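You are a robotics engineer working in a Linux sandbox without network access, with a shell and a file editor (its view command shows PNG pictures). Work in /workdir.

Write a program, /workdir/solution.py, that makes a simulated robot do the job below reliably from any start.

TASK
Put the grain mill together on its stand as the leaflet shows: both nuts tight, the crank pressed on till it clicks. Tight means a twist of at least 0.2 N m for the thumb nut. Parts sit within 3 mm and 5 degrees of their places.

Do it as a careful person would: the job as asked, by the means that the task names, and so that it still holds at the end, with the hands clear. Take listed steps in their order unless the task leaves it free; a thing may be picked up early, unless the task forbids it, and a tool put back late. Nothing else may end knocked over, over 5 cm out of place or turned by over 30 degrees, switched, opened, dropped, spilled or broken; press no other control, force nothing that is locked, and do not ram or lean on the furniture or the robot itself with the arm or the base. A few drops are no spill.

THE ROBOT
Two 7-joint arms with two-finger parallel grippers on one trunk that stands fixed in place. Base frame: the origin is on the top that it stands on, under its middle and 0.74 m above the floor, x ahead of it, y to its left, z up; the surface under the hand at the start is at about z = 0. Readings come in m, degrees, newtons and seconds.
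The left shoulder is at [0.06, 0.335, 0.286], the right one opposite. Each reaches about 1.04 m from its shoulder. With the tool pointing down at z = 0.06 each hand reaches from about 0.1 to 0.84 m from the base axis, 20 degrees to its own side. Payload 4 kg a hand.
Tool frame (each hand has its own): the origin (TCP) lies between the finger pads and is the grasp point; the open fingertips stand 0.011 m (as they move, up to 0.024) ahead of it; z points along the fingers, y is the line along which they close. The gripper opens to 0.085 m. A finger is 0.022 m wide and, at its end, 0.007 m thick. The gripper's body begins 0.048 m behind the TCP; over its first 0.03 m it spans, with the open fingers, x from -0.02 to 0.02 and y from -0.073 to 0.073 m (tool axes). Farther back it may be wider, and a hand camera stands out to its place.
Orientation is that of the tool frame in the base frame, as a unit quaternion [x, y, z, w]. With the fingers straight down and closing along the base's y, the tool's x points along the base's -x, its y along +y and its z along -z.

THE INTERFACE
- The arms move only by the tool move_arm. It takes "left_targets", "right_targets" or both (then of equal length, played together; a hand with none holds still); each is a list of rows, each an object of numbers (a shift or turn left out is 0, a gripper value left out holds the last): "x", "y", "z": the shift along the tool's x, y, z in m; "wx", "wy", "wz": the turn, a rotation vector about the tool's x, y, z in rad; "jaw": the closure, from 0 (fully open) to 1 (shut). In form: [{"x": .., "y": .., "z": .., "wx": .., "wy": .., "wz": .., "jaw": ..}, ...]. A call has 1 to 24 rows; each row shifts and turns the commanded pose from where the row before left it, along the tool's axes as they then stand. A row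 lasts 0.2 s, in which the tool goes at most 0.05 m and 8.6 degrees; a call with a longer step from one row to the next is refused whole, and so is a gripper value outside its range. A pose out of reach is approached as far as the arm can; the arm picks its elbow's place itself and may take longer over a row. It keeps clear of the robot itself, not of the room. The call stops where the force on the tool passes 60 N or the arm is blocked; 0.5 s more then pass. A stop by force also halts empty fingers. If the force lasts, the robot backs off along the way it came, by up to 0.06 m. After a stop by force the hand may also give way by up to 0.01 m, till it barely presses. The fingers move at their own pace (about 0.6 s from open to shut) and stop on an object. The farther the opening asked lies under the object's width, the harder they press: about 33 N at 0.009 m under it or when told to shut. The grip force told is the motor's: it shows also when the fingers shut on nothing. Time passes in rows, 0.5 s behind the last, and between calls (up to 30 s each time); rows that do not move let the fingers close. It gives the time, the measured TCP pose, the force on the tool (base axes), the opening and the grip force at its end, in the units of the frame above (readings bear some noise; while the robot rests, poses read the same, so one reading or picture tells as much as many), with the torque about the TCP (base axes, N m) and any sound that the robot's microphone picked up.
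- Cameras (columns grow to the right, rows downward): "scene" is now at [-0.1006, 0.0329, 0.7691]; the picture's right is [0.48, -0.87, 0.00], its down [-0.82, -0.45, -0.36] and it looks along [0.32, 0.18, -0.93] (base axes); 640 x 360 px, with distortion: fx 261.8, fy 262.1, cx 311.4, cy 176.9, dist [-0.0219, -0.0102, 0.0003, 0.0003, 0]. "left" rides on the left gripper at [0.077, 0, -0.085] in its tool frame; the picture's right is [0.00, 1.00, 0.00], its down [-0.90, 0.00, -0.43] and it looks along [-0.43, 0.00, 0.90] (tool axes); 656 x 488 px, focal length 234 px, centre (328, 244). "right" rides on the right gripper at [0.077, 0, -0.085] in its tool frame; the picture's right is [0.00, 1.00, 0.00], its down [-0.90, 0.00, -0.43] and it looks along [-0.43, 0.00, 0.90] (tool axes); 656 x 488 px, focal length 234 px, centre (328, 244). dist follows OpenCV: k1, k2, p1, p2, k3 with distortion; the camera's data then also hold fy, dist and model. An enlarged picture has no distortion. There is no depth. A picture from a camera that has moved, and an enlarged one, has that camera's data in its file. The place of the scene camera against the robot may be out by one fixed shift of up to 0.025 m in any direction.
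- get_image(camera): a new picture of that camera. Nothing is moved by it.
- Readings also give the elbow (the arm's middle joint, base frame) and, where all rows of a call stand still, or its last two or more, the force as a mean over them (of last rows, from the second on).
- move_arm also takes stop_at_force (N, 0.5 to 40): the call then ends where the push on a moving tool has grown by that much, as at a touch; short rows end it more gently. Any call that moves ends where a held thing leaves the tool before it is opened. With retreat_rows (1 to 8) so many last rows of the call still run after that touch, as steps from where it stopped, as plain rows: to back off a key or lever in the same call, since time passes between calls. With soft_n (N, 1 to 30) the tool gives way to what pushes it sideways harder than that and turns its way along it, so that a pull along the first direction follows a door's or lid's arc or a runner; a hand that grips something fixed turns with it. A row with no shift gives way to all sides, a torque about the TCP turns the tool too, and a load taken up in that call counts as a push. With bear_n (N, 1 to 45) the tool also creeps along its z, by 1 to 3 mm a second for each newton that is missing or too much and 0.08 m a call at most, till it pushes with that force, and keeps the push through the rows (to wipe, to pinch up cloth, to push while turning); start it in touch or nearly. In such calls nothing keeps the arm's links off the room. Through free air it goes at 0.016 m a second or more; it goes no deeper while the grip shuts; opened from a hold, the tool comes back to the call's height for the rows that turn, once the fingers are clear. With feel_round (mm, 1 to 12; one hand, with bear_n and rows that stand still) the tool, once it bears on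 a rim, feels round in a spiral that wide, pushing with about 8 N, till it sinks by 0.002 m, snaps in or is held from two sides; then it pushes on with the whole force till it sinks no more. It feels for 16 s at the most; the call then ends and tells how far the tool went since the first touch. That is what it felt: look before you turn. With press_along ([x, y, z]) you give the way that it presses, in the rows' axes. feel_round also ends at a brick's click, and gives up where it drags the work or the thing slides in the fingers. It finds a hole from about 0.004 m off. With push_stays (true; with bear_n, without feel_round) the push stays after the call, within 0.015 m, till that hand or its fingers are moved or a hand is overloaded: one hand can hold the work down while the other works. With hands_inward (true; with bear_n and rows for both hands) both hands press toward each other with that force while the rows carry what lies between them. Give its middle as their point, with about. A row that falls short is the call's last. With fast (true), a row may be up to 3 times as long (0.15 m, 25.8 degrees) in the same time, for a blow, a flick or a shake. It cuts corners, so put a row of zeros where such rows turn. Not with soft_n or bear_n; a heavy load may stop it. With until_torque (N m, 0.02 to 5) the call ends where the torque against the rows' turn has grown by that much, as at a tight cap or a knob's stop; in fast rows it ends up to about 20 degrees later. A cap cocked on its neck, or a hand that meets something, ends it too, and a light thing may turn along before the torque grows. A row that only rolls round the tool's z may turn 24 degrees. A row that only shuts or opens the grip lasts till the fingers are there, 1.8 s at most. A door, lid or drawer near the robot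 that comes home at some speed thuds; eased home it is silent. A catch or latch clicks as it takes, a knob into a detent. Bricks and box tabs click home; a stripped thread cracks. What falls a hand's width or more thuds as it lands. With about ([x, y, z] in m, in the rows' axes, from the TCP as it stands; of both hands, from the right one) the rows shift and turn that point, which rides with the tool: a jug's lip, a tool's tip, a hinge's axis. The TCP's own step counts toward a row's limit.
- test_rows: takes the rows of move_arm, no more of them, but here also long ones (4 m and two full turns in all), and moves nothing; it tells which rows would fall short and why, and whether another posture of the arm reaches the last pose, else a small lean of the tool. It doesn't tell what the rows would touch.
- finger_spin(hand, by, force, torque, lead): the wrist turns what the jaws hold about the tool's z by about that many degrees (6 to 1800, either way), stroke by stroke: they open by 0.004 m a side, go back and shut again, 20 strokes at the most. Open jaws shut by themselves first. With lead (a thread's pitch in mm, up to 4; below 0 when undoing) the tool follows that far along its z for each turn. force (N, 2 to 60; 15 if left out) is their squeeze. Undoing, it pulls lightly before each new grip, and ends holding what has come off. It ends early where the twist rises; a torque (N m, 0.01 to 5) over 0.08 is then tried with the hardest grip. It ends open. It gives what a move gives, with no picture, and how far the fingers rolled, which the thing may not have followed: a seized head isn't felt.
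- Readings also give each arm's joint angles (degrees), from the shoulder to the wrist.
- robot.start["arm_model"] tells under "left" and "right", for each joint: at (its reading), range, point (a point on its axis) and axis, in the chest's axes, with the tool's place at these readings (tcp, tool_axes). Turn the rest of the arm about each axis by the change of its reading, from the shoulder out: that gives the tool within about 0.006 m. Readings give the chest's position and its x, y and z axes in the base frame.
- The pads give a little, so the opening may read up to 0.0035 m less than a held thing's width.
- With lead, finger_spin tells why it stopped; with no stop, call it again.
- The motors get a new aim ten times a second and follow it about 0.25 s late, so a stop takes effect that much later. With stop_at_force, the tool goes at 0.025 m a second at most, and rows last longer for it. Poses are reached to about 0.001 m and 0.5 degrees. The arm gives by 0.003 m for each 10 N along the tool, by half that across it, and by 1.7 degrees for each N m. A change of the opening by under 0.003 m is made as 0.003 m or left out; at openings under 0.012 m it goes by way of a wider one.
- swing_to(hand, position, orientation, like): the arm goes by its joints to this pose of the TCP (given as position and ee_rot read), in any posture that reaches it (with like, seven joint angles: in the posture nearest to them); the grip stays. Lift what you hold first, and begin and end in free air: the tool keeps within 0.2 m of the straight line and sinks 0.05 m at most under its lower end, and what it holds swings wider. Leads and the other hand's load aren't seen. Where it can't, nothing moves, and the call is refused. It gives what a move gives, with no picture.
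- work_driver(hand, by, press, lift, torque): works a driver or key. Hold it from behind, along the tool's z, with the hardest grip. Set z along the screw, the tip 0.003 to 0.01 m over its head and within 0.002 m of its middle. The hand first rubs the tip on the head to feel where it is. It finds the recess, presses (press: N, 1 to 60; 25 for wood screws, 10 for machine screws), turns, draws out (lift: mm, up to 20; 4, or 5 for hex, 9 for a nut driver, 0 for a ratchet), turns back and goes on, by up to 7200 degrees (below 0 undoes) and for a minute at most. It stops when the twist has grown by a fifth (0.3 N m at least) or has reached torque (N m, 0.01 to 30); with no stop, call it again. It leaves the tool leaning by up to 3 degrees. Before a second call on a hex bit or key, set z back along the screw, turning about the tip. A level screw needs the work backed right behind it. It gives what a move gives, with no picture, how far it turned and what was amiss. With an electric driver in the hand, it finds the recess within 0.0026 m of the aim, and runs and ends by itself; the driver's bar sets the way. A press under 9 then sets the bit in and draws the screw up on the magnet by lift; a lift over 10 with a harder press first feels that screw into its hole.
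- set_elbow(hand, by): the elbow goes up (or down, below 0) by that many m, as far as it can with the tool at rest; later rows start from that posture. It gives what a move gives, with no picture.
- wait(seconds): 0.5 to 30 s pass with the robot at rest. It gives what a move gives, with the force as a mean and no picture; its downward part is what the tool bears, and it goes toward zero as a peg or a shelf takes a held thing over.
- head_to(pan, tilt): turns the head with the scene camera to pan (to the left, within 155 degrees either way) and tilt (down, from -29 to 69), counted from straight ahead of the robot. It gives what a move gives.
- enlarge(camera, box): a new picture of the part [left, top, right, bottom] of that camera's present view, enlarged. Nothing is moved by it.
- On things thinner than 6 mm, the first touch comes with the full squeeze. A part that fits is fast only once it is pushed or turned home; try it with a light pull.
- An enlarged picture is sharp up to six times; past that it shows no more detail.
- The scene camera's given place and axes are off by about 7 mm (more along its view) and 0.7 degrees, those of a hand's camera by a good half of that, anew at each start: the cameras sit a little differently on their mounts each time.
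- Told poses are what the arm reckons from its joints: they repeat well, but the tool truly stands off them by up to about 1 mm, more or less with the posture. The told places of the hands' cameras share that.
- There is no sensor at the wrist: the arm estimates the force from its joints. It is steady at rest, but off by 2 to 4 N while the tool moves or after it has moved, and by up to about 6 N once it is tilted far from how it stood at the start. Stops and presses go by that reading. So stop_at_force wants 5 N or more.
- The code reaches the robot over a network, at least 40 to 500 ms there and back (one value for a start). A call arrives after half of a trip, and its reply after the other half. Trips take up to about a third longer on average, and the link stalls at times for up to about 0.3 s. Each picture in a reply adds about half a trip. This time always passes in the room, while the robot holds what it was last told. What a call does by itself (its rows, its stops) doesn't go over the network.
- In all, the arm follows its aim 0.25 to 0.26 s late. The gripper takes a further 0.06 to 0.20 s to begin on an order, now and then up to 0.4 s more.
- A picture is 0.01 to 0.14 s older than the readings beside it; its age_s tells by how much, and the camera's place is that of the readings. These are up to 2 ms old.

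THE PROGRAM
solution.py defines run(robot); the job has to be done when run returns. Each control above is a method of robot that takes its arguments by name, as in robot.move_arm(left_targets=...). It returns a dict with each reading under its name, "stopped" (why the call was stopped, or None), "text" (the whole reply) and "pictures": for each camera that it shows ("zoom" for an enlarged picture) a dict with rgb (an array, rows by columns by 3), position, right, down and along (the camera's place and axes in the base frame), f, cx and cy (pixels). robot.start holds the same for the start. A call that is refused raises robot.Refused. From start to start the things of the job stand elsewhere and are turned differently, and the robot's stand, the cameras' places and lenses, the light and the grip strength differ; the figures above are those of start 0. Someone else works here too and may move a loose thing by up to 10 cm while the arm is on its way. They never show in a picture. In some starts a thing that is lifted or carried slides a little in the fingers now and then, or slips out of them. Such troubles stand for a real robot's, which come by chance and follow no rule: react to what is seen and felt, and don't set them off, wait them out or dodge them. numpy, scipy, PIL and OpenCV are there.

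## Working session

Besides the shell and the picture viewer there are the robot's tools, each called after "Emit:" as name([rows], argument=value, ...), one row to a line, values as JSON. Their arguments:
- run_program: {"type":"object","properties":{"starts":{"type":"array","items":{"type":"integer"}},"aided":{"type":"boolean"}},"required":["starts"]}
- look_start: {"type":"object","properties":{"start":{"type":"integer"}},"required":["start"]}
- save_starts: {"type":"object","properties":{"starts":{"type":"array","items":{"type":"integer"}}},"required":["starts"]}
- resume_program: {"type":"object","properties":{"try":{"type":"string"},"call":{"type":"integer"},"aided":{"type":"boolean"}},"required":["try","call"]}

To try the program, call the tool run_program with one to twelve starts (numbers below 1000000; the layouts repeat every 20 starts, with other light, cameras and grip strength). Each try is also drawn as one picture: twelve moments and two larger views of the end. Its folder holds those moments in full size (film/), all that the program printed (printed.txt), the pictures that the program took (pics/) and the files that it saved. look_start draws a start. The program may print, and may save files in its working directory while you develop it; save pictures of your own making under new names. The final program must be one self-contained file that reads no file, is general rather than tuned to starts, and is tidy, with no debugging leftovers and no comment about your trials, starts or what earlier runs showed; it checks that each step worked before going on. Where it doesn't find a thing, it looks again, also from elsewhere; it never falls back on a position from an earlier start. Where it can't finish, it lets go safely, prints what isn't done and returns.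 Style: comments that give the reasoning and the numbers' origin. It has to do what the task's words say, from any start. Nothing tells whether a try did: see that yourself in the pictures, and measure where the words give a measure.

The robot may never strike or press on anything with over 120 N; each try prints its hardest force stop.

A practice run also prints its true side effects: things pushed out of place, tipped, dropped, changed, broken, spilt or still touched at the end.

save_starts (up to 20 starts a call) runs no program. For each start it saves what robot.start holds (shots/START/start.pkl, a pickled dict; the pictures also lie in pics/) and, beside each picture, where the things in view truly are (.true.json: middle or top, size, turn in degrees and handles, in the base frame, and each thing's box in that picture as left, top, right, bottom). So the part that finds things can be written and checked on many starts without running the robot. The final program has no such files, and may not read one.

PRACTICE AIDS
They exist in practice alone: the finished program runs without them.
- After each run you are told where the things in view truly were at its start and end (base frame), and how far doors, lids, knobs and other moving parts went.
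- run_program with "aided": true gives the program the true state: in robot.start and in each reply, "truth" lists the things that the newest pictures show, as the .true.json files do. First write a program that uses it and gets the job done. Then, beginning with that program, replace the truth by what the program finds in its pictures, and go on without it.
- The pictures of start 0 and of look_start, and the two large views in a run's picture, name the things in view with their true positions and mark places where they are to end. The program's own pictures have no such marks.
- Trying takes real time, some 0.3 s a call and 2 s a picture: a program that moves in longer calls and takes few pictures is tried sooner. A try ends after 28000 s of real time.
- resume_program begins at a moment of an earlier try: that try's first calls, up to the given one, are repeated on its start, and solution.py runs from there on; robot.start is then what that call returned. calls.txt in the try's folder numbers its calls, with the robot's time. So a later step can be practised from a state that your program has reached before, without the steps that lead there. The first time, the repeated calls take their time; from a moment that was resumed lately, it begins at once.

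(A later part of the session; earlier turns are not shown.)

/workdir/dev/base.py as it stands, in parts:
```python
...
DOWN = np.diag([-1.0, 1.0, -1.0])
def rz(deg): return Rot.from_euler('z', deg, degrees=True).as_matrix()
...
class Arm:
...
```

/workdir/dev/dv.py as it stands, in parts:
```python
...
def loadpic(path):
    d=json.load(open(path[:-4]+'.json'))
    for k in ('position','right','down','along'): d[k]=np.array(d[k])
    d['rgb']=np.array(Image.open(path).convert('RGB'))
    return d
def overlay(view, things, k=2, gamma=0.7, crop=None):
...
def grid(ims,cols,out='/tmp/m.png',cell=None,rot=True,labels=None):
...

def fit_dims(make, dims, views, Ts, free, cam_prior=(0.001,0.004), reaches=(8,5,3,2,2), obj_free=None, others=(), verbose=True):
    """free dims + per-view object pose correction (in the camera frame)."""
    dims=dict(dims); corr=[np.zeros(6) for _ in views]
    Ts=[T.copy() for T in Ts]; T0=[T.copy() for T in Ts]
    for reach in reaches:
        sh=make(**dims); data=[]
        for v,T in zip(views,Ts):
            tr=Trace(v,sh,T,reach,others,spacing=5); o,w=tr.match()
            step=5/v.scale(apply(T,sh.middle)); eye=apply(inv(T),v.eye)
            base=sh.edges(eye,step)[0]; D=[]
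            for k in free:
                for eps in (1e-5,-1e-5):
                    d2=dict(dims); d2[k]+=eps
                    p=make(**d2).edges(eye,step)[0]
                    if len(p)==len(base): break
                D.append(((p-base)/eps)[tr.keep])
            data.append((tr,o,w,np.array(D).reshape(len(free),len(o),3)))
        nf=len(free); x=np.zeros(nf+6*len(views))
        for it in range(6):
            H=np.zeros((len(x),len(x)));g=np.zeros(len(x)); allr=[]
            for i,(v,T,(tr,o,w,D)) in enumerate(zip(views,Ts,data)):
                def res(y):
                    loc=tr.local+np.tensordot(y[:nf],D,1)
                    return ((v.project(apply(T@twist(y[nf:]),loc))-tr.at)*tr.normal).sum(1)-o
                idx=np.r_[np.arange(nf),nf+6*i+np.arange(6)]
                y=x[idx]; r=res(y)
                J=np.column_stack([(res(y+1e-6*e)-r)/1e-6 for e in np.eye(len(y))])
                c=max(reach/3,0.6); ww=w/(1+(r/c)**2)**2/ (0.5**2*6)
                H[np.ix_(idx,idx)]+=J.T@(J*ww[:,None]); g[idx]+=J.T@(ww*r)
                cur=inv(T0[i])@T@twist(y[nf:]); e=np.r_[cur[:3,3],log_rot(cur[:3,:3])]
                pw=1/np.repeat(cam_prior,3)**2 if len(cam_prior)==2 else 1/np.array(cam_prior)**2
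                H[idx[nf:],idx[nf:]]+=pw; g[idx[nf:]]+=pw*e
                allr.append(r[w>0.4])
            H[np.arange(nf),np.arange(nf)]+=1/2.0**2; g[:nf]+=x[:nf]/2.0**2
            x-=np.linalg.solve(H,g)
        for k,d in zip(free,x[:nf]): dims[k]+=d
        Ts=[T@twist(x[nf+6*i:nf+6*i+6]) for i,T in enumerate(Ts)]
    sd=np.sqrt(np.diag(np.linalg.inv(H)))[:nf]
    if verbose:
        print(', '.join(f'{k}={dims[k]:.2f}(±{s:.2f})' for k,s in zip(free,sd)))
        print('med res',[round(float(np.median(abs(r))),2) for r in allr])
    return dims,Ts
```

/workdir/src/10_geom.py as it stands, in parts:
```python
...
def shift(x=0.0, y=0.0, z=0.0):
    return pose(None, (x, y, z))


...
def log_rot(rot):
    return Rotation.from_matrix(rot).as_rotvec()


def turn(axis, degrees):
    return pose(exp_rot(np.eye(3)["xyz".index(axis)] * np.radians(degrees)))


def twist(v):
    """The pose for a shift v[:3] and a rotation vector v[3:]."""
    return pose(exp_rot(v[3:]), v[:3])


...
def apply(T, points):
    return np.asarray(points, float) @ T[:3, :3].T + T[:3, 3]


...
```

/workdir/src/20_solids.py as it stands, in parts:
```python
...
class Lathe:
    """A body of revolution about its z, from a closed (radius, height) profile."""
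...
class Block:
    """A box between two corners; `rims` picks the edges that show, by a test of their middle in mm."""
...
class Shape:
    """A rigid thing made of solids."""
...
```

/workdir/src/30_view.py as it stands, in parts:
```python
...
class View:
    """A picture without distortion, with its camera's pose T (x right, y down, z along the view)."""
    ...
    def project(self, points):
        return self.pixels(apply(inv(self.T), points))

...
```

View /tmp/m.png

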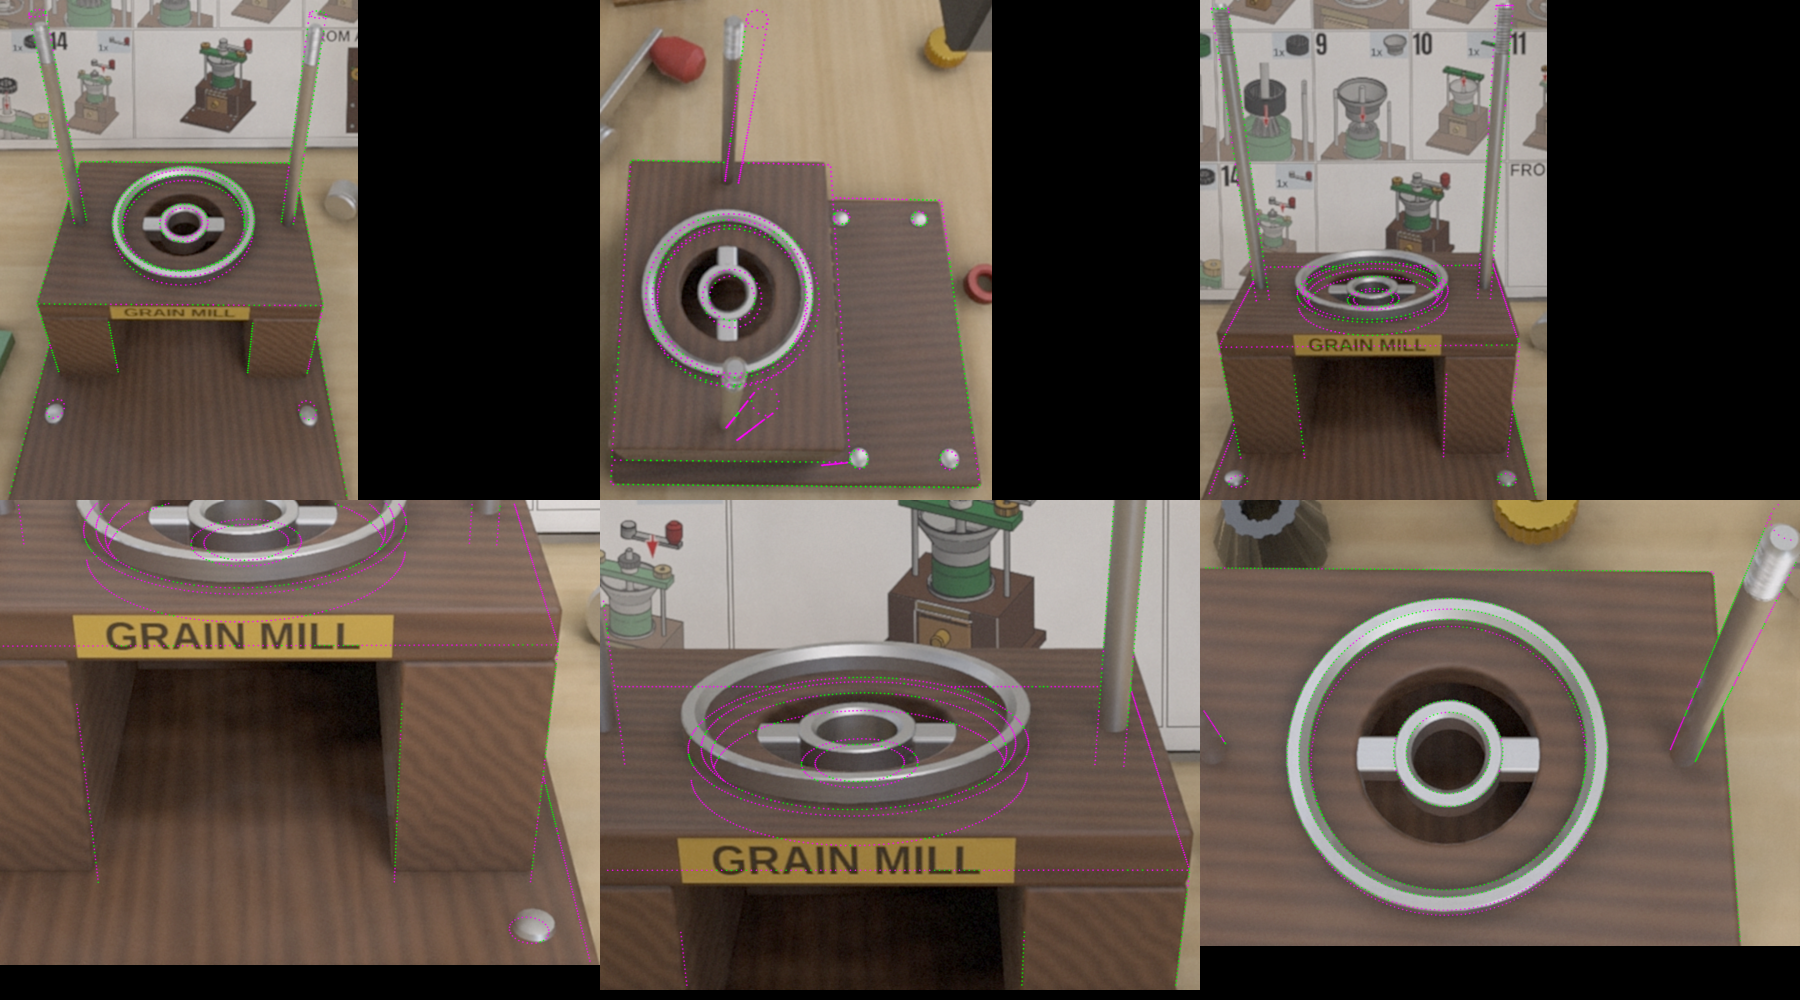

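```bash
cd /workdir; cat > dev/ba0.py <<'EOF'
exec(open('/workdir/dev/dv.py').read())
from scipy.optimize import least_squares
log=pickle.load(open('runs/004_start0/log.pkl','rb'))
st=[View(e['pic']) for e in log if e['tag']=='stand']
a,b,c,d,e,f=[st[i] for i in (0,1,2,3,4,10)]
P='runs/003_start0/pics/'
g,h,i_,j=[View(loadpic(P+f'{n}_zoom.png')) for n in ('016','017','019','028')]
D=dict(deck=72,dx0=-45,dx1=45,dy=62,pz=8,px0=-118,py=70,rz=77,posty=52,top=185,s1=-62,s2=-104,sy=60,sz=10,slot=32,lz=60,laby=31)
obs=[(lambda D:(0,0,D['rz']),[(a,306,206),(b,307,218),(c,279,227),(d,276,259),(f,340,215)]),
(lambda D:(D['dx1'],D['dy'],D['deck']),[(a,193,126),(b,206,161),(d,174,389),(e,166,374),(j,115/.75,82/.75)]),
(lambda D:(D['dx1'],-D['dy'],D['deck']),[(a,422,127),(b,408,162),(d,192,148),(e,192,180),(c,301,96),(j,323/.75,84/.75),(i_,535,149)]),
(lambda D:(D['dx0'],-D['dy'],D['deck']),[(a,434,300),(b,441,297),(d,359,148),(e,358,181),(c,424,204),(g,439,325),(h,588,116),(i_,590,332),(j,336/.75,268/.75)]),
(lambda D:(D['dx0'],D['dy'],D['deck']),[(a,174,298),(b,166,296),(d,375,395),(e,387,380),(c,256,391),(g,147,325),(j,88/.75,266/.75)]),
(lambda D:(D['s1'],D['sy'],D['sz']),[(a,199,344),(b,181,404),(d,388,402),(e,407,449),(g,162,466)]),
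(lambda D:(D['s1'],-D['sy'],D['sz']),[(a,415,346),(b,428,406),(d,372,196),(c,423,257),(g,428,466),(h,561,443)]),
(lambda D:(D['s2'],D['sy'],D['sz']),[(a,191,431),(d,466,402),(e,496,450),(f,137,313)]),
(lambda D:(D['s2'],-D['sy'],D['sz']),[(a,419,433),(d,439,197),(e,441,259),(c,480,309)]),
(lambda D:(D['px0'],D['py'],D['pz']),[(a,168,459),(d,492,421),(e,530,475),(f,109,316)]),
(lambda D:(D['px0'],-D['py'],D['pz']),[(a,442,461),(d,457,182),(e,457,249),(c,508,311)]),
(lambda D:(0,D['posty'],D['top']),[(a,134,108),(b,168,30),(d,281,323),(e,283,140),(c,152,243),(g,149,4)]),
(lambda D:(0,-D['posty'],D['top']),[(a,453,111),(b,434,32),(d,281,27),(f,439,159),(c,382,37),(g,427,4)]),
(lambda D:(D['dx0'],D['slot'],D['pz']),[(g,228,441),(h,96,388)]),
(lambda D:(D['dx0'],-D['slot'],D['pz']),[(g,367,441),(h,416,389)]),
(lambda D:(D['dx0'],D['laby'],D['lz']),[(g,222,347),(h,80,166),(i_,82,382)]),
(lambda D:(D['dx0'],-D['laby'],D['lz']),[(g,364,347),(h,412,167),(i_,413,382)]),
]
K=list(D); V=[a,b,c,d,e,f,g,j]; grp={id(v):n for n,v in enumerate(V)}; grp[id(h)]=grp[id(i_)]=6
def res(x):
    D_=dict(zip(K,x[:len(K)])); y=x[len(K):]
    T=shift(y[0],y[1],0)@turn('z',y[2]); M=twist(y[3:9]); r=[]
    for fn,o in obs:
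        for v,u,w in o:
            n=grp[id(v)]
            v.T=shift(*y[9+3*n:12+3*n])@v.told@M
            r+=list(v.project(apply(T,np.array(fn(D_))*MM))-[655-u,487-w])
    return np.r_[r,y[3:6]/0.004,y[6:9]/0.007,y[9:]/0.0005]
x0=np.r_[list(D.values()),0.3825,0.0543,0,np.zeros(6+24)]
s=least_squares(res,x0,x_scale='jac',loss='soft_l1')
print({k:round(v,1) for k,v in zip(K,s.x)}); print(s.x[len(K):], np.std(s.fun))
EOF
python3 dev/ba0.py
```

```text
{'deck': np.float64(72.5), 'dx0': np.float64(-44.2), 'dx1': np.float64(44.6), 'dy': np.float64(61.3), 'pz': np.float64(10.0), 'px0': np.float64(-116.0), 'py': np.float64(70.4), 'rz': np.float64(73.9), 'posty': np.float64(51.9), 'top': np.float64(183.2), 's1': np.float64(-61.6), 's2': np.float64(-103.4), 'sy': np.float64(60.0), 'sz': np.float64(10.5), 'slot': np.float64(32.8), 'lz': np.float64(62.1), 'laby': np.float64(30.3)}
[ 0.3813  0.0502 -0.1731 -0.0051 -0.0017  0.0065 -0.0035  0.0011 -0.0035  0.0005 -0.     -0.0008 -0.0004 -0.      0.0001 -0.0006  0.0001  0.0006 -0.      0.0001  0.0008  0.0001 -0.0004  0.0003
  0.      0.     -0.0001  0.0002  0.001  -0.0013  0.     -0.0004 -0.0001] 1.0927709728058097
```

```bash
cd /workdir; cat > dev/m_stand.py <<'EOF'
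exec(open('/workdir/dev/dv.py').read())
def stand(deck=72,dx0=-44.5,dx1=44.7,dy=61.7,pz=10,px0=-116.3,px1=50.6,py=70.4,ro=34.9,ri=30.4,rc=32.2,rz=77,rz2=75,ho=12.1,hi=8.3,hc=9.3,hz=72,hz2=71,posty=52,postr=3,tr=2.2,top=184,s1=-61.7,s2=-103.2,sy=59.5,sr=4,sz=11.2,slot=32.5,lz=62,laby=30.4,lz0=62.3,lz1=71.5,bar=4,well=19):
    S=[Block((dx0,-dy,lz),(dx1,dy,deck),'w',rims=lambda x,y,z:z>deck-1 or (x<dx0+1 and abs(y)>dy-1)),
       Block((dx0,slot,pz),(dx1,dy,lz),'w',rims=lambda x,y,z: x<dx0+1 and pz+1<z<lz-1),
       Block((dx0,-slot,pz),(dx1,-dy,lz),'w',rims=lambda x,y,z: x<dx0+1 and pz+1<z<lz-1),
       Block((dx0-0.1,-laby,lz0),(dx0,laby,lz1),'y',rims=lambda x,y,z: x<dx0-0.08),
       Block((px0,-py,0),(px1,py,pz),'w'),
       Lathe([(ri,deck),(ro,deck),(ro,rz),(rc,rz),(ri,rz2)],'s',rims=[2,3,4],walls=False),
       Lathe([(hi,hz-8),(ho,hz-8),(ho,hz+.01),(hc,hz+.01),(hi,hz2)],'s',rims=[2,3],walls=False)]
    for y in (-1,1):
        S.append(Lathe([(0,deck),(postr,deck),(postr,top-0.8),(tr,top),(0,top)],'s',at=(0,y*posty,0),rims=[3]))
        for x in (s1,s2): S.append(Lathe([(0,pz),(sr,pz),(sr,sz),(0,sz)],'s',at=(x,y*sy,0),rims=[2],walls=False))
    return Shape(*S)
M=twist(np.array([-0.0051,-0.0017,0.0065,-0.0035,0.0011,-0.0035]))
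if __name__=='__main__':
    import inspect
    dims={k:float(p.default) for k,p in inspect.signature(stand).parameters.items()}
    log=pickle.load(open('runs/004_start0/log.pkl','rb'))
    st=[View(e['pic'],M) for e in log if e['tag']=='stand']; se=[View(e['pic'],M) for e in log if e['tag']=='seat']
    T=shift(0.3813,0.0502,0)@turn('z',-0.17)
    P='runs/003_start0/pics/'
    ex=[View(loadpic(P+f'{n}_zoom.png'),M) for n in ('016','017','019','028')]
    V=st+ex
    d,Ts=fit_dims(stand,dims,V,[T]*len(V),[],cam_prior=(0.001,0.004),reaches=(6,5,3))
    free=[k for k in dims if k not in('posty','well','hi','hz2','bar','lz')]
    d,Ts=fit_dims(stand,dims,V,Ts,free,cam_prior=(0.001,0.004),reaches=(4,3,2,2))
    V=V+se; Ts=Ts+Ts[:len(se)]
    d,Ts=fit_dims(stand,d,V,Ts,free,cam_prior=(0.001,0.004),reaches=(4,3,3,2,2))
    for t in Ts[:15]: print(t[:3,3],np.degrees(log_rot(t[:3,:3])))
    grid([overlay(V[i],[(stand(**d),Ts[i])],k=2,crop=True) for i in (1,3,11,12,13,15)],3,cell=(520,440))
EOF
rm /tmp/m.png; time python3 dev/m_stand.py
```

```text
med res [0.51, 0.54, 0.45, 0.41, 0.48, 0.52, 0.47, 0.49, 0.4, 0.58, 0.47, 0.75, 1.19, 0.9, 0.25]
deck=71.61(±0.14), dx0=-44.48(±0.03), dx1=44.54(±0.05), dy=61.43(±0.04), pz=8.60(±0.15), px0=-116.85(±0.09), px1=50.89(±0.13), py=71.20(±0.05), ro=34.93(±0.03), ri=30.28(±0.03), rc=32.04(±0.03), rz=77.47(±0.14), rz2=75.10(±0.15), ho=12.33(±0.04), hc=8.01(±0.05), hz=72.12(±0.15), postr=2.90(±0.01), tr=2.33(±0.06), top=182.97(±0.23), s1=-61.71(±0.07), s2=-103.40(±0.10), sy=59.63(±0.06), sr=4.10(±0.03), sz=10.32(±0.16), slot=32.12(±0.04), laby=30.12(±0.06), lz0=61.80(±0.15), lz1=71.52(±0.15)
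med res [0.17, 0.2, 0.2, 0.24, 0.22, 0.21, 0.21, 0.19, 0.23, 0.17, 0.25, 0.35, 0.39, 0.4, 0.16]
deck=71.65(±0.13), dx0=-44.59(±0.02), dx1=44.58(±0.02), dy=61.54(±0.02), pz=7.84(±0.15), px0=-117.30(±0.07), px1=50.97(±0.12), py=71.47(±0.04), ro=34.85(±0.01), ri=30.37(±0.01), rc=32.20(±0.01), rz=77.24(±0.13), rz2=75.32(±0.13), ho=12.11(±0.01), hc=8.09(±0.02), hz=71.88(±0.13), postr=3.01(±0.01), tr=2.02(±0.02), top=181.87(±0.15), s1=-61.88(±0.05), s2=-103.73(±0.09), sy=59.83(±0.05), sr=4.09(±0.02), sz=9.92(±0.15), slot=32.19(±0.03), laby=30.08(±0.04), lz0=61.32(±0.14), lz1=71.17(±0.13)
med res [0.25, 0.29, 0.26, 0.27, 0.29, 0.28, 0.27, 0.27, 0.27, 0.25, 0.39, 0.28, 0.4, 0.66, 0.17, 0.18, 0.18, 0.21, 0.18, 0.22, 0.23, 0.21, 0.22, 0.17, 0.17, 0.25]
[0.3812 0.0503 0.0029] [ 0.0146 -0.1717 -0.1193]
[0.3816 0.0502 0.0022] [ 0.0726 -0.3156 -0.1133]
[0.3824 0.0506 0.0023] [ 0.091  -0.2699 -0.0759]
[0.3821 0.0507 0.0019] [ 0.1363 -0.2681 -0.133 ]
[0.3818 0.0506 0.0012] [ 0.2869 -0.2132 -0.0561]
[0.3818 0.0497 0.0015] [ 0.1626 -0.254  -0.0836]
[0.382  0.05   0.0014] [ 0.1819 -0.238  -0.0772]
[0.382  0.0502 0.0019] [ 0.1868 -0.2184 -0.0597]
[0.3822 0.0497 0.0025] [-0.0425 -0.3187 -0.224 ]
[0.3821 0.0507 0.0021] [ 0.1065 -0.236  -0.2126]
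[0.3816 0.0506 0.0023] [ 0.1973 -0.2032 -0.0694]
[0.3817 0.0494 0.0025] [ 0.0468 -0.499   0.0059]
[0.3815 0.049  0.001 ] [-0.3725 -0.7174  0.1058]
[0.3812 0.049  0.0003] [-0.2189 -0.0643 -0.107 ]
[0.382 0.051 0.002] [ 0.1065 -0.3297 -0.0676]
real	0m17.093s
user	0m22.506s
sys	0m0.225s
```

View /tmp/m.png

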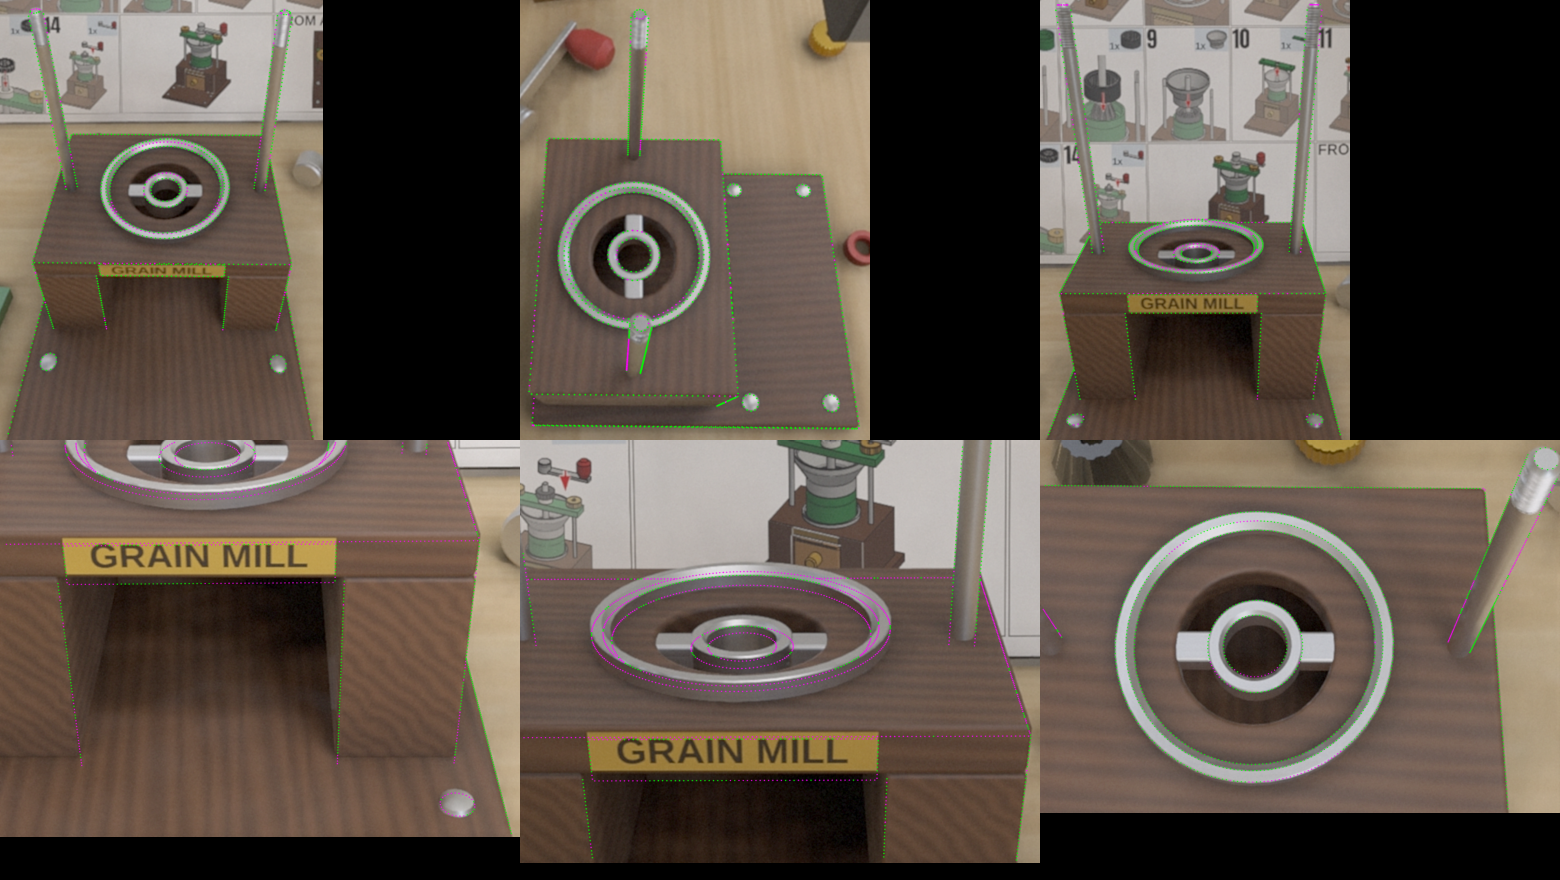

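```bash
cd /workdir; python3 - <<'EOF'
s=open('dev/dv.py').read()
s=s.replace("obj_free=None, others=(), verbose=True):","groups=None, others=(), verbose=True, T0=None):")
s=s.replace("    Ts=[T.copy() for T in Ts]; T0=[T.copy() for T in Ts]\n","    Ts=[T.copy() for T in Ts]; T0=T0 or [T.copy() for T in Ts]\n    groups=list(range(len(views))) if groups is None else groups\n    Ts=[Ts[groups.index(g)] for g in groups]\n")
s=s.replace("x=np.zeros(nf+6*len(views))","x=np.zeros(nf+6*(max(groups)+1))").replace("nf+6*i+np.arange(6)]","nf+6*groups[i]+np.arange(6)]").replace("x[nf+6*i:nf+6*i+6]","x[nf+6*groups[i]:nf+6*groups[i]+6]")
open('dev/dv.py','w').write(s)
s=open('dev/m_stand.py').read()
i=s.index("    V=st+ex")
s=s[:i]+'''    ex+=[View(loadpic(P+f'{n}_zoom.png'),M) for n in ('020','022','024','030')]
    V=st+se+ex; G=list(range(11))*2+[11,11,11,12,11,11,11,12]
    dims.update(deck=74,pz=10,rz=79.6,rz2=77.6,hz=74,hz2=73,top=185,sz=12,lz=64,lz0=64,lz1=73.7,px0=-117.3,py=71.5,sy=59.8,s2=-103.7)
    T=shift(0.382,0.0503,0)@turn('z',-0.12); T0=[T]*len(V)
    d,Ts=fit_dims(stand,dims,V,T0,[],cam_prior=(0.001,0.004),reaches=(8,6,5,3),groups=G,T0=T0)
    free=[k for k in dims if k not in('well','hi','hz2','bar','lz','deck')]
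    d,Ts=fit_dims(stand,d,V,Ts,free,cam_prior=(0.001,0.004),reaches=(8,6,4,3,3,2,2),groups=G,T0=T0)
    for t in Ts[:11]+Ts[22:26]: print(t[:3,3],np.degrees(log_rot(t[:3,:3])))
    grid([overlay(V[i],[(stand(**d),Ts[i])],k=2,crop=True) for i in (23,24,26,27,11,15)],3,cell=(520,400))
'''
open('dev/m_stand.py','w').write(s)
EOF
rm /tmp/m.png; time python3 dev/m_stand.py
```

```text
med res [0.71, 0.59, 0.75, 0.31, 0.47, 0.5, 0.45, 0.5, 0.3, 0.37, 0.58, 0.25, 0.29, 0.34, 0.3, 0.38, 0.35, 0.35, 0.37, 0.29, 0.23, 0.37, 0.47, 0.58, 0.59, 0.21, 0.38, 1.43, 1.92, 0.27]
dx0=-44.59(±0.03), dx1=44.55(±0.03), dy=61.50(±0.04), pz=10.17(±0.06), px0=-117.11(±0.08), px1=51.04(±0.12), py=71.37(±0.05), ro=34.82(±0.02), ri=30.34(±0.02), rc=32.17(±0.02), rz=79.66(±0.02), rz2=77.78(±0.02), ho=12.00(±0.01), hc=9.26(±0.01), hz=74.81(±0.03), posty=51.87(±0.04), postr=3.02(±0.01), tr=2.01(±0.02), top=184.35(±0.09), s1=-61.87(±0.06), s2=-103.70(±0.10), sy=59.78(±0.05), sr=4.08(±0.02), sz=12.20(±0.08), slot=32.20(±0.04), laby=30.02(±0.04), lz0=64.23(±0.03), lz1=73.49(±0.03)
med res [0.64, 0.53, 0.74, 0.31, 0.37, 0.47, 0.36, 0.46, 0.32, 0.34, 0.6, 0.18, 0.26, 0.22, 0.16, 0.23, 0.23, 0.22, 0.23, 0.16, 0.17, 0.25, 0.4, 0.34, 0.24, 0.2, 0.58, 0.57, 1.53, 0.19]
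[0.3818 0.0506 0.0005] [ 0.0781 -0.2237 -0.0707]
[0.3818 0.0501 0.0003] [ 0.0544 -0.3646 -0.0558]
[ 0.3819  0.0504 -0.0003] [ 0.0178 -0.2419 -0.0785]
[ 0.382   0.0506 -0.0004] [ 0.0689 -0.1967 -0.0717]
[ 0.3816  0.0507 -0.001 ] [ 0.142  -0.157  -0.0736]
[ 0.3817  0.05   -0.0007] [ 0.0232 -0.1937 -0.0717]
[ 0.3819  0.05   -0.0007] [ 0.0333 -0.1846 -0.071 ]
[ 0.3818  0.0501 -0.0006] [ 0.011  -0.1687 -0.0564]
[ 0.3821  0.0496 -0.0001] [-0.1111 -0.2091 -0.1304]
[ 0.3821  0.0509 -0.0001] [ 0.1646 -0.2416 -0.1396]
[0.3818 0.051  0.0001] [ 0.2376 -0.1691 -0.087 ]
[0.3814 0.0493 0.0005] [ 0.0228 -0.6623  0.0079]
[0.3814 0.0493 0.0005] [ 0.0228 -0.6623  0.0079]
[0.3814 0.0493 0.0005] [ 0.0228 -0.6623  0.0079]
[ 0.382   0.0509 -0.0001] [ 0.0641 -0.3186 -0.0856]
real	0m20.278s
user	0m25.676s
sys	0m0.213s
```

View /tmp/m.png

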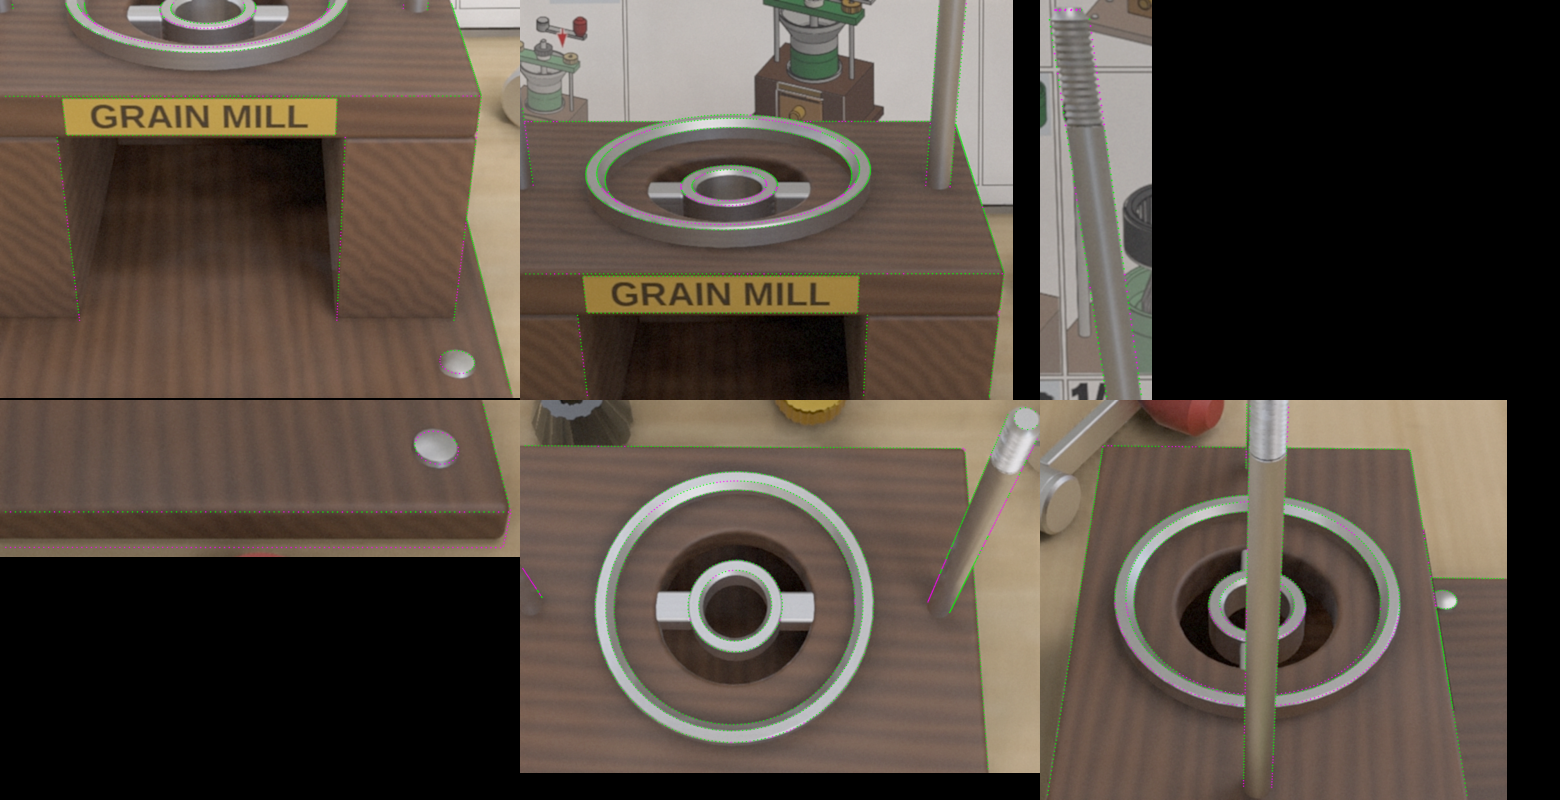

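```bash
cd /workdir; cat > /tmp/a.py <<'EOF'
exec(open('/workdir/dev/dv.py').read())
log=pickle.load(open('runs/004_start0/log.pkl','rb'))
st=[e['pic'] for e in log if e['tag']=='stand']; se=[e['pic'] for e in log if e['tag']=='seat']
P='runs/003_start0/pics/'
pairs=list(zip(st,se))+[(loadpic(P+'015_left.png'),loadpic(P+f'{n}_zoom.png')) for n in ('016','017','019','021','022','024')]+[(loadpic(P+'046_right.png'),loadpic(P+f'{n}_zoom.png')) for n in ('047','049','050','052')]
for a,b in pairs:
    k=b['f']/a['f']
    ga=cv2.cvtColor(a['rgb'],cv2.COLOR_RGB2GRAY).astype(np.float32); gb=cv2.GaussianBlur(cv2.cvtColor(b['rgb'],cv2.COLOR_RGB2GRAY).astype(np.float32),(0,0),k*0.7)
    # b pixel -> a pixel
    W=np.array([[1/k,0,a['cx']-.5-(b['cx']-.5)/k],[0,1/k,a['cy']-.5-(b['cy']-.5)/k]],np.float32)
    cc,W2=cv2.findTransformECC(gb,ga,W.copy(),cv2.MOTION_AFFINE,(3,200,1e-7),None,1)
    c=np.array([327.5,243.5,1])
    print(round(a['f'],1),round(b['f'],1),b['cx'],b['cy'],round(cc,3),'shift in wide px',(W2-W)@c,'scale',W2[0,0]*k,W2[1,1]*k, np.abs(a['position']-b['position']).max(),np.abs(a['along']-b['along']).max())
EOF
python3 /tmp/a.py
```

```text
558.4 1391.5 329.2 441.6 0.993 shift in wide px [-0.5988 -0.7891] scale 1.0036575 1.0040932 0.00010000000000000286 0.0006000000000000001
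484.9 1391.5 330.4 580.2 0.993 shift in wide px [ 0.03  -0.684] scale 1.001857 1.0009526 9.999999999999593e-05 0.0004999999999999449
566.8 1390.6 321.8 439.7 0.992 shift in wide px [0.9287 0.079 ] scale 0.9998187 1.0006754 0.00030000000000002247 0.0006999999999999784
584.8 1391.5 335.1 441.0 0.992 shift in wide px [-0.4647 -0.8959] scale 1.0004969 1.0011531 0.00019999999999997797 0.0014000000000000123
592.4 1391.5 319.1 439.8 0.994 shift in wide px [-0.2058 -0.7759] scale 1.0003929 0.9984625 0.0001000000000000445 0.0012999999999999678
586.8 1391.5 294.7 441.6 0.993 shift in wide px [-0.137   0.1132] scale 0.9996102 0.9995501 9.999999999998899e-05 0.00019999999999999185
585.7 1391.5 290.5 444.6 0.993 shift in wide px [ 0.0846 -0.0003] scale 1.000075 1.0006131 9.999999999998899e-05 0.00010000000000000286
584.8 1390.6 286.1 445.0 0.993 shift in wide px [0.4021 0.3057] scale 1.0014756 1.0016354 0.00029999999999996696 0.0
588.2 1391.5 327.4 435.0 0.992 shift in wide px [0.0765 0.7802] scale 1.001004 1.0000721 0.00020000000000000573 0.0015000000000000013
558.2 1391.5 326.8 435.0 0.993 shift in wide px [-0.3654  0.1688] scale 1.0013402 1.0013866 9.999999999999593e-05 0.0007000000000000001
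562.6 1390.6 327.1 444.4 0.991 shift in wide px [-0.3935 -0.2579] scale 1.0021051 1.0019388 9.999999999999593e-05 0.0005999999999999894
233.8 596.5 329.1 92.6 0.994 shift in wide px [ 0.0947 -0.1948] scale 1.0002521 0.99940985 0.00010000000000000286 0.0007999999999999119
233.8 1390.6 331.9 207.7 0.983 shift in wide px [ 0.1535 -0.3563] scale 0.997354 1.0030278 0.00020000000000000573 0.0012999999999999678
233.8 1391.5 331.0 -8.3 0.992 shift in wide px [ 0.2009 -0.3342] scale 0.99767685 0.998667 0.0002999999999999947 0.0015999999999999348
233.8 1004.4 1049.5 -20.6 0.987 shift in wide px [0.099  0.2303] scale 0.999758 0.99655586 0.0005000000000000004 0.0017999999999999128
233.8 1391.5 436.9 766.5 0.997 shift in wide px [0.2664 0.4237] scale 0.9958397 0.9962621 0.0005000000000000004 0.0019000000000000128
233.8 1277.7 -267.1 500.0 0.994 shift in wide px [-0.0817  0.0591] scale 0.9968007 0.9909619 0.0005999999999999894 0.0019000000000000128
233.8 1391.5 126.3 1017.1 0.99 shift in wide px [ 0.2071 -0.4618] scale 0.9966039 0.9993626 0.00010000000000001674 0.0006
233.8 967.7 -701.5 936.2 0.995 shift in wide px [ 1.808  -1.1047] scale 0.99990153 1.0029088 0.00020000000000000573 0.0012000000000000001
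233.8 1390.6 -1201.4 424.2 0.996 shift in wide px [ 1.5798 -0.1467] scale 0.9892273 1.0035065 0.0002999999999999947 0.0013
233.8 1121.9 7.7 -495.2 0.992 shift in wide px [0.1874 0.2399] scale 1.0004257 1.0034993 0.0002999999999999947 0.0015
```

```bash
cd /workdir; cat > dev/e4.py <<'EOF'
def run(robot):
    L = Arm(robot, 'left'); R = Arm(robot, 'right')
    def show(tag, d, h='left'):
        print(tag, d['clock'], d[h + '_position'], d[h + '_ee_rot'], d[h + '_wrist_force'], d[h + '_joint angles'], d['stopped'], d[h+'_width'])
    show('start', robot.start)
    for k in range(3):
        show('x+30', robot.move_arm(left_targets=[dict(x=0.03)]))
        show(' wait', robot.wait(seconds=0.5))
    for k in range(3):
        show('zero', robot.move_arm(left_targets=[dict(x=0.0)]))
    for k in range(6):
        show('y+0.5', robot.move_arm(left_targets=[dict(y=0.0005)]))
    for k in range(3):
        show('z+40', robot.move_arm(left_targets=[dict(z=0.04)]))
    for k in range(3):
        show(' wait', robot.wait(seconds=0.5))
    show('back', robot.move_arm(left_targets=[dict(z=-0.04)] * 3 + [dict(x=-0.045)] * 2 + [dict()] * 4))
    d = robot.swing_to(hand='right', position=[0.3, -0.55, 0.4], orientation=[0, 1, 0, 0], like=[40, 0, 0, 90, 0, 90, 130]); show('swing', d, 'right'); print(d['text'])
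    for yaw, q7 in ((0, 130), (90, 40), (180, -50), (270, -140), (0, 130)):
        d = robot.swing_to(hand='left', position=[0.38, 0.05, 0.3], orientation=list(Rot.from_matrix(rz(yaw) @ DOWN).as_quat()), like=[40, 15, 0, 95, 0, 70, q7]); show('swing', d)
        show(' wait', robot.wait(seconds=0.5))
        show(' wait', robot.wait(seconds=0.5))
    show('z', robot.move_arm(left_targets=[dict(z=0.025)] * 2 + [dict()] * 3))
    show('x', robot.move_arm(left_targets=[dict(x=0.04)] * 4 + [dict()] * 3))
    show('y', robot.move_arm(left_targets=[dict(y=-0.04)] * 4 + [dict()] * 3))
    # touch the bench with shut fingers
    show('z', robot.move_arm(left_targets=[dict(x=-0.04, jaw=1)] * 2 + [dict(z=0.04)] * 5 + [dict()] * 3))
    d = robot.move_arm(left_targets=[dict(z=0.002)] * 20, stop_at_force=8); show('touch', d); print(d['text'])
    show(' wait', robot.wait(seconds=0.5))
    show('zero', robot.move_arm(left_targets=[dict()] * 3))
    show('up', robot.move_arm(left_targets=[dict(z=-0.005)] + [dict()] * 3))
    d = robot.move_arm(left_targets=[dict()] * 10, bear_n=20); show('bear', d); print(d['text'])
    show(' wait', robot.wait(seconds=0.5))
    show('up', robot.move_arm(left_targets=[dict(z=-0.005)] + [dict()] * 3))
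    show('up', robot.move_arm(left_targets=[dict(z=-0.04)] + [dict()] * 3))
    print(d.keys())
EOF
cat dev/base.py dev/e4.py > solution.py
```

```text
(no output)
```

Emit:
run_program(starts=[0])

```text
start 0: the program ran to its end; ended at 92 s after 50 calls; force stops 0; side effects: none; picture: runs/005_start0/film.png
truly, at the start (base frame, m): flour bin middle [0.141, 0.197, 0.023], turned -94.0 degrees; bush middle [0.184, -0.13, 0.009], turned -147.0 degrees; spindle middle [0.428, -0.196, 0.081], turned -81.0 degrees; spacer middle [0.243, 0.024, 0.005], turned 146.0 degrees; cone burr middle [0.466, 0.107, 0.013], turned 19.0 degrees; burr housing middle [0.306, 0.397, 0.019], turned 127.0 degrees; ring burr middle [0.168, -0.016, 0.012], turned 163.0 degrees; hopper middle [0.433, 0.307, 0.023], turned -106.0 degrees; bridge middle [0.296, 0.163, 0.005], turned -6.0 degrees; bush middle [0.107, -0.155, 0.009], turned -170.0 degrees; setting ring middle [0.315, -0.223, 0.005], turned 7.0 degrees; thumb nut middle [0.477, 0.028, 0.007], turned -168.0 degrees; thumb nut middle [0.244, -0.126, 0.007], turned 91.0 degrees; crank middle [0.429, -0.084, 0.012], turned -120.0 degrees; spindle holder middle [0.428, -0.196, 0.015], turned -81.0 degrees; grain mill leaflet middle [0.613, 0.031, 0.133], turned -89.0 degrees
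truly, at the end (base frame, m): flour bin middle [0.141, 0.197, 0.023], turned -94.0 degrees; bush middle [0.184, -0.13, 0.009], turned -147.0 degrees; spindle middle [0.428, -0.196, 0.081], turned -81.0 degrees; spacer middle [0.243, 0.024, 0.005], turned 146.0 degrees; cone burr middle [0.466, 0.107, 0.013], turned 19.0 degrees; burr housing middle [0.306, 0.397, 0.019], turned 127.0 degrees; ring burr middle [0.168, -0.016, 0.012], turned 163.0 degrees; hopper middle [0.433, 0.307, 0.023], turned -106.0 degrees; bridge middle [0.296, 0.163, 0.005], turned -6.0 degrees; bush middle [0.107, -0.155, 0.009], turned -170.0 degrees; setting ring middle [0.315, -0.223, 0.005], turned 7.0 degrees; thumb nut middle [0.477, 0.028, 0.007], turned -168.0 degrees; thumb nut middle [0.244, -0.126, 0.007], turned 91.0 degrees; crank middle [0.429, -0.084, 0.012], turned -120.0 degrees; spindle holder middle [0.428, -0.196, 0.015], turned -81.0 degrees; sieve frame middle [0.33, -0.385, 0.02], turned -90.0 degrees
axes: [[1.0, 0.0, 0.0], [0.0, 1.0, 0.0], [0.0, 0.0, 1.0]]
head pan, tilt: [29.0, 68.8]
stopped in row 14 (left hand): the force on the tool changed by as much as was asked; the commanded pose now lies on the row's line, as far along as the tool got
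 wait 83.0 [0.2996, -0.11, 0.0248] [0.002, 1.0, 0.0, -0.002] [0.1, -1.4, 3.2] [55.5, 46.6, -9.2, 94.4, 10.2, 39.8, 110.5] None 0.0
zero 84.2 [0.2996, -0.11, 0.0248] [0.002, 1.0, 0.0, -0.002] [0.1, -1.3, 3.0] [55.5, 46.6, -9.2, 94.4, 10.2, 39.8, 110.5] None 0.0
up 85.6 [0.2999, -0.1104, 0.0296] [0.002, 1.0, 0.0, -0.002] [-2.0, 0.5, -0.9] [55.4, 46.2, -9.3, 94.2, 10.1, 40.5, 110.6] None 0.0
bear 88.1 [0.3, -0.1104, 0.0249] [0.002, 1.0, 0.0, 0.0] [-2.0, 5.9, 19.0] [55.6, 46.7, -9.2, 94.5, 10.5, 39.7, 110.1] None 0.0
clock: 88.1
left_position: [0.3, -0.1104, 0.0249]
left_ee_rot: [0.002, 1.0, 0.0, 0.0]
left_wrist_force: [-2.0, 5.9, 19.0]
left_mean force: [-1.91, 5.2, 17.11]
left_torque: [0.09, 0.18, -0.02]
left_width: 0.0
left_grasp_force: 26.5
left_joint angles: [55.6, 46.7, -9.2, 94.5, 10.5, 39.7, 110.1]
left_elbow: [0.2371, 0.0811, 0.5751]
right_position: [0.3001, -0.5501, 0.3999]
right_ee_rot: [0.001, 1.0, 0.0, 0.0]
right_wrist_force: [-0.1, -1.2, -0.3]
right_mean force: [-0.11, -1.09, -0.4]
right_torque: [0.15, -0.12, 0.11]
right_width: 0.0851
right_grasp_force: 0.3
right_joint angles: [84.8, -49.6, 54.2, 89.2, 43.9, 117.0, 160.6]
right_elbow: [0.0389, -0.646, 0.5629]
left joints allow a turn about the tool's z of: [110.0, -350.0]
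chest position: [0.0, -0.0, 0.2858]
chest axes: [[1.0, 0.0, 0.0002], [0.0, 1.0, -0.0001], [-0.0002, 0.0001, 1.0]]
head pan, tilt: [29.0, 68.8]
 wait 89.2 [0.3, -0.1104, 0.0249] [0.002, 1.0, 0.0, 0.0] [-2.1, 5.9, 19.0] [55.6, 46.7, -9.2, 94.5, 10.5, 39.7, 110.1] None 0.0
up 90.5 [0.2999, -0.1099, 0.025] [0.001, 1.0, 0.001, 0.001] [-0.9, 3.3, 9.5] [55.6, 46.6, -9.3, 94.6, 10.7, 39.7, 109.9] None 0.0
up 91.9 [0.2995, -0.1101, 0.0602] [0.002, 1.0, 0.0, 0.0] [2.0, -0.2, 0.6] [54.7, 43.1, -10.6, 93.5, 10.4, 44.4, 110.2] None 0.0
dict_keys(['stopped', 'text', 'clock', 'left_position', 'left_ee_rot', 'left_wrist_force', 'left_mean force', 'left_torque', 'left_width', 'left_grasp_force', 'left_joint angles', 'left_elbow', 'right_position', 'right_ee_rot', 'right_wrist_force', 'right_mean force', 'right_torque', 'right_width', 'right_grasp_force', 'right_joint angles', 'right_elbow', "left joints allow a turn about the tool's z of", 'chest position', 'chest axes', 'head pan, tilt', 'pictures'])
```

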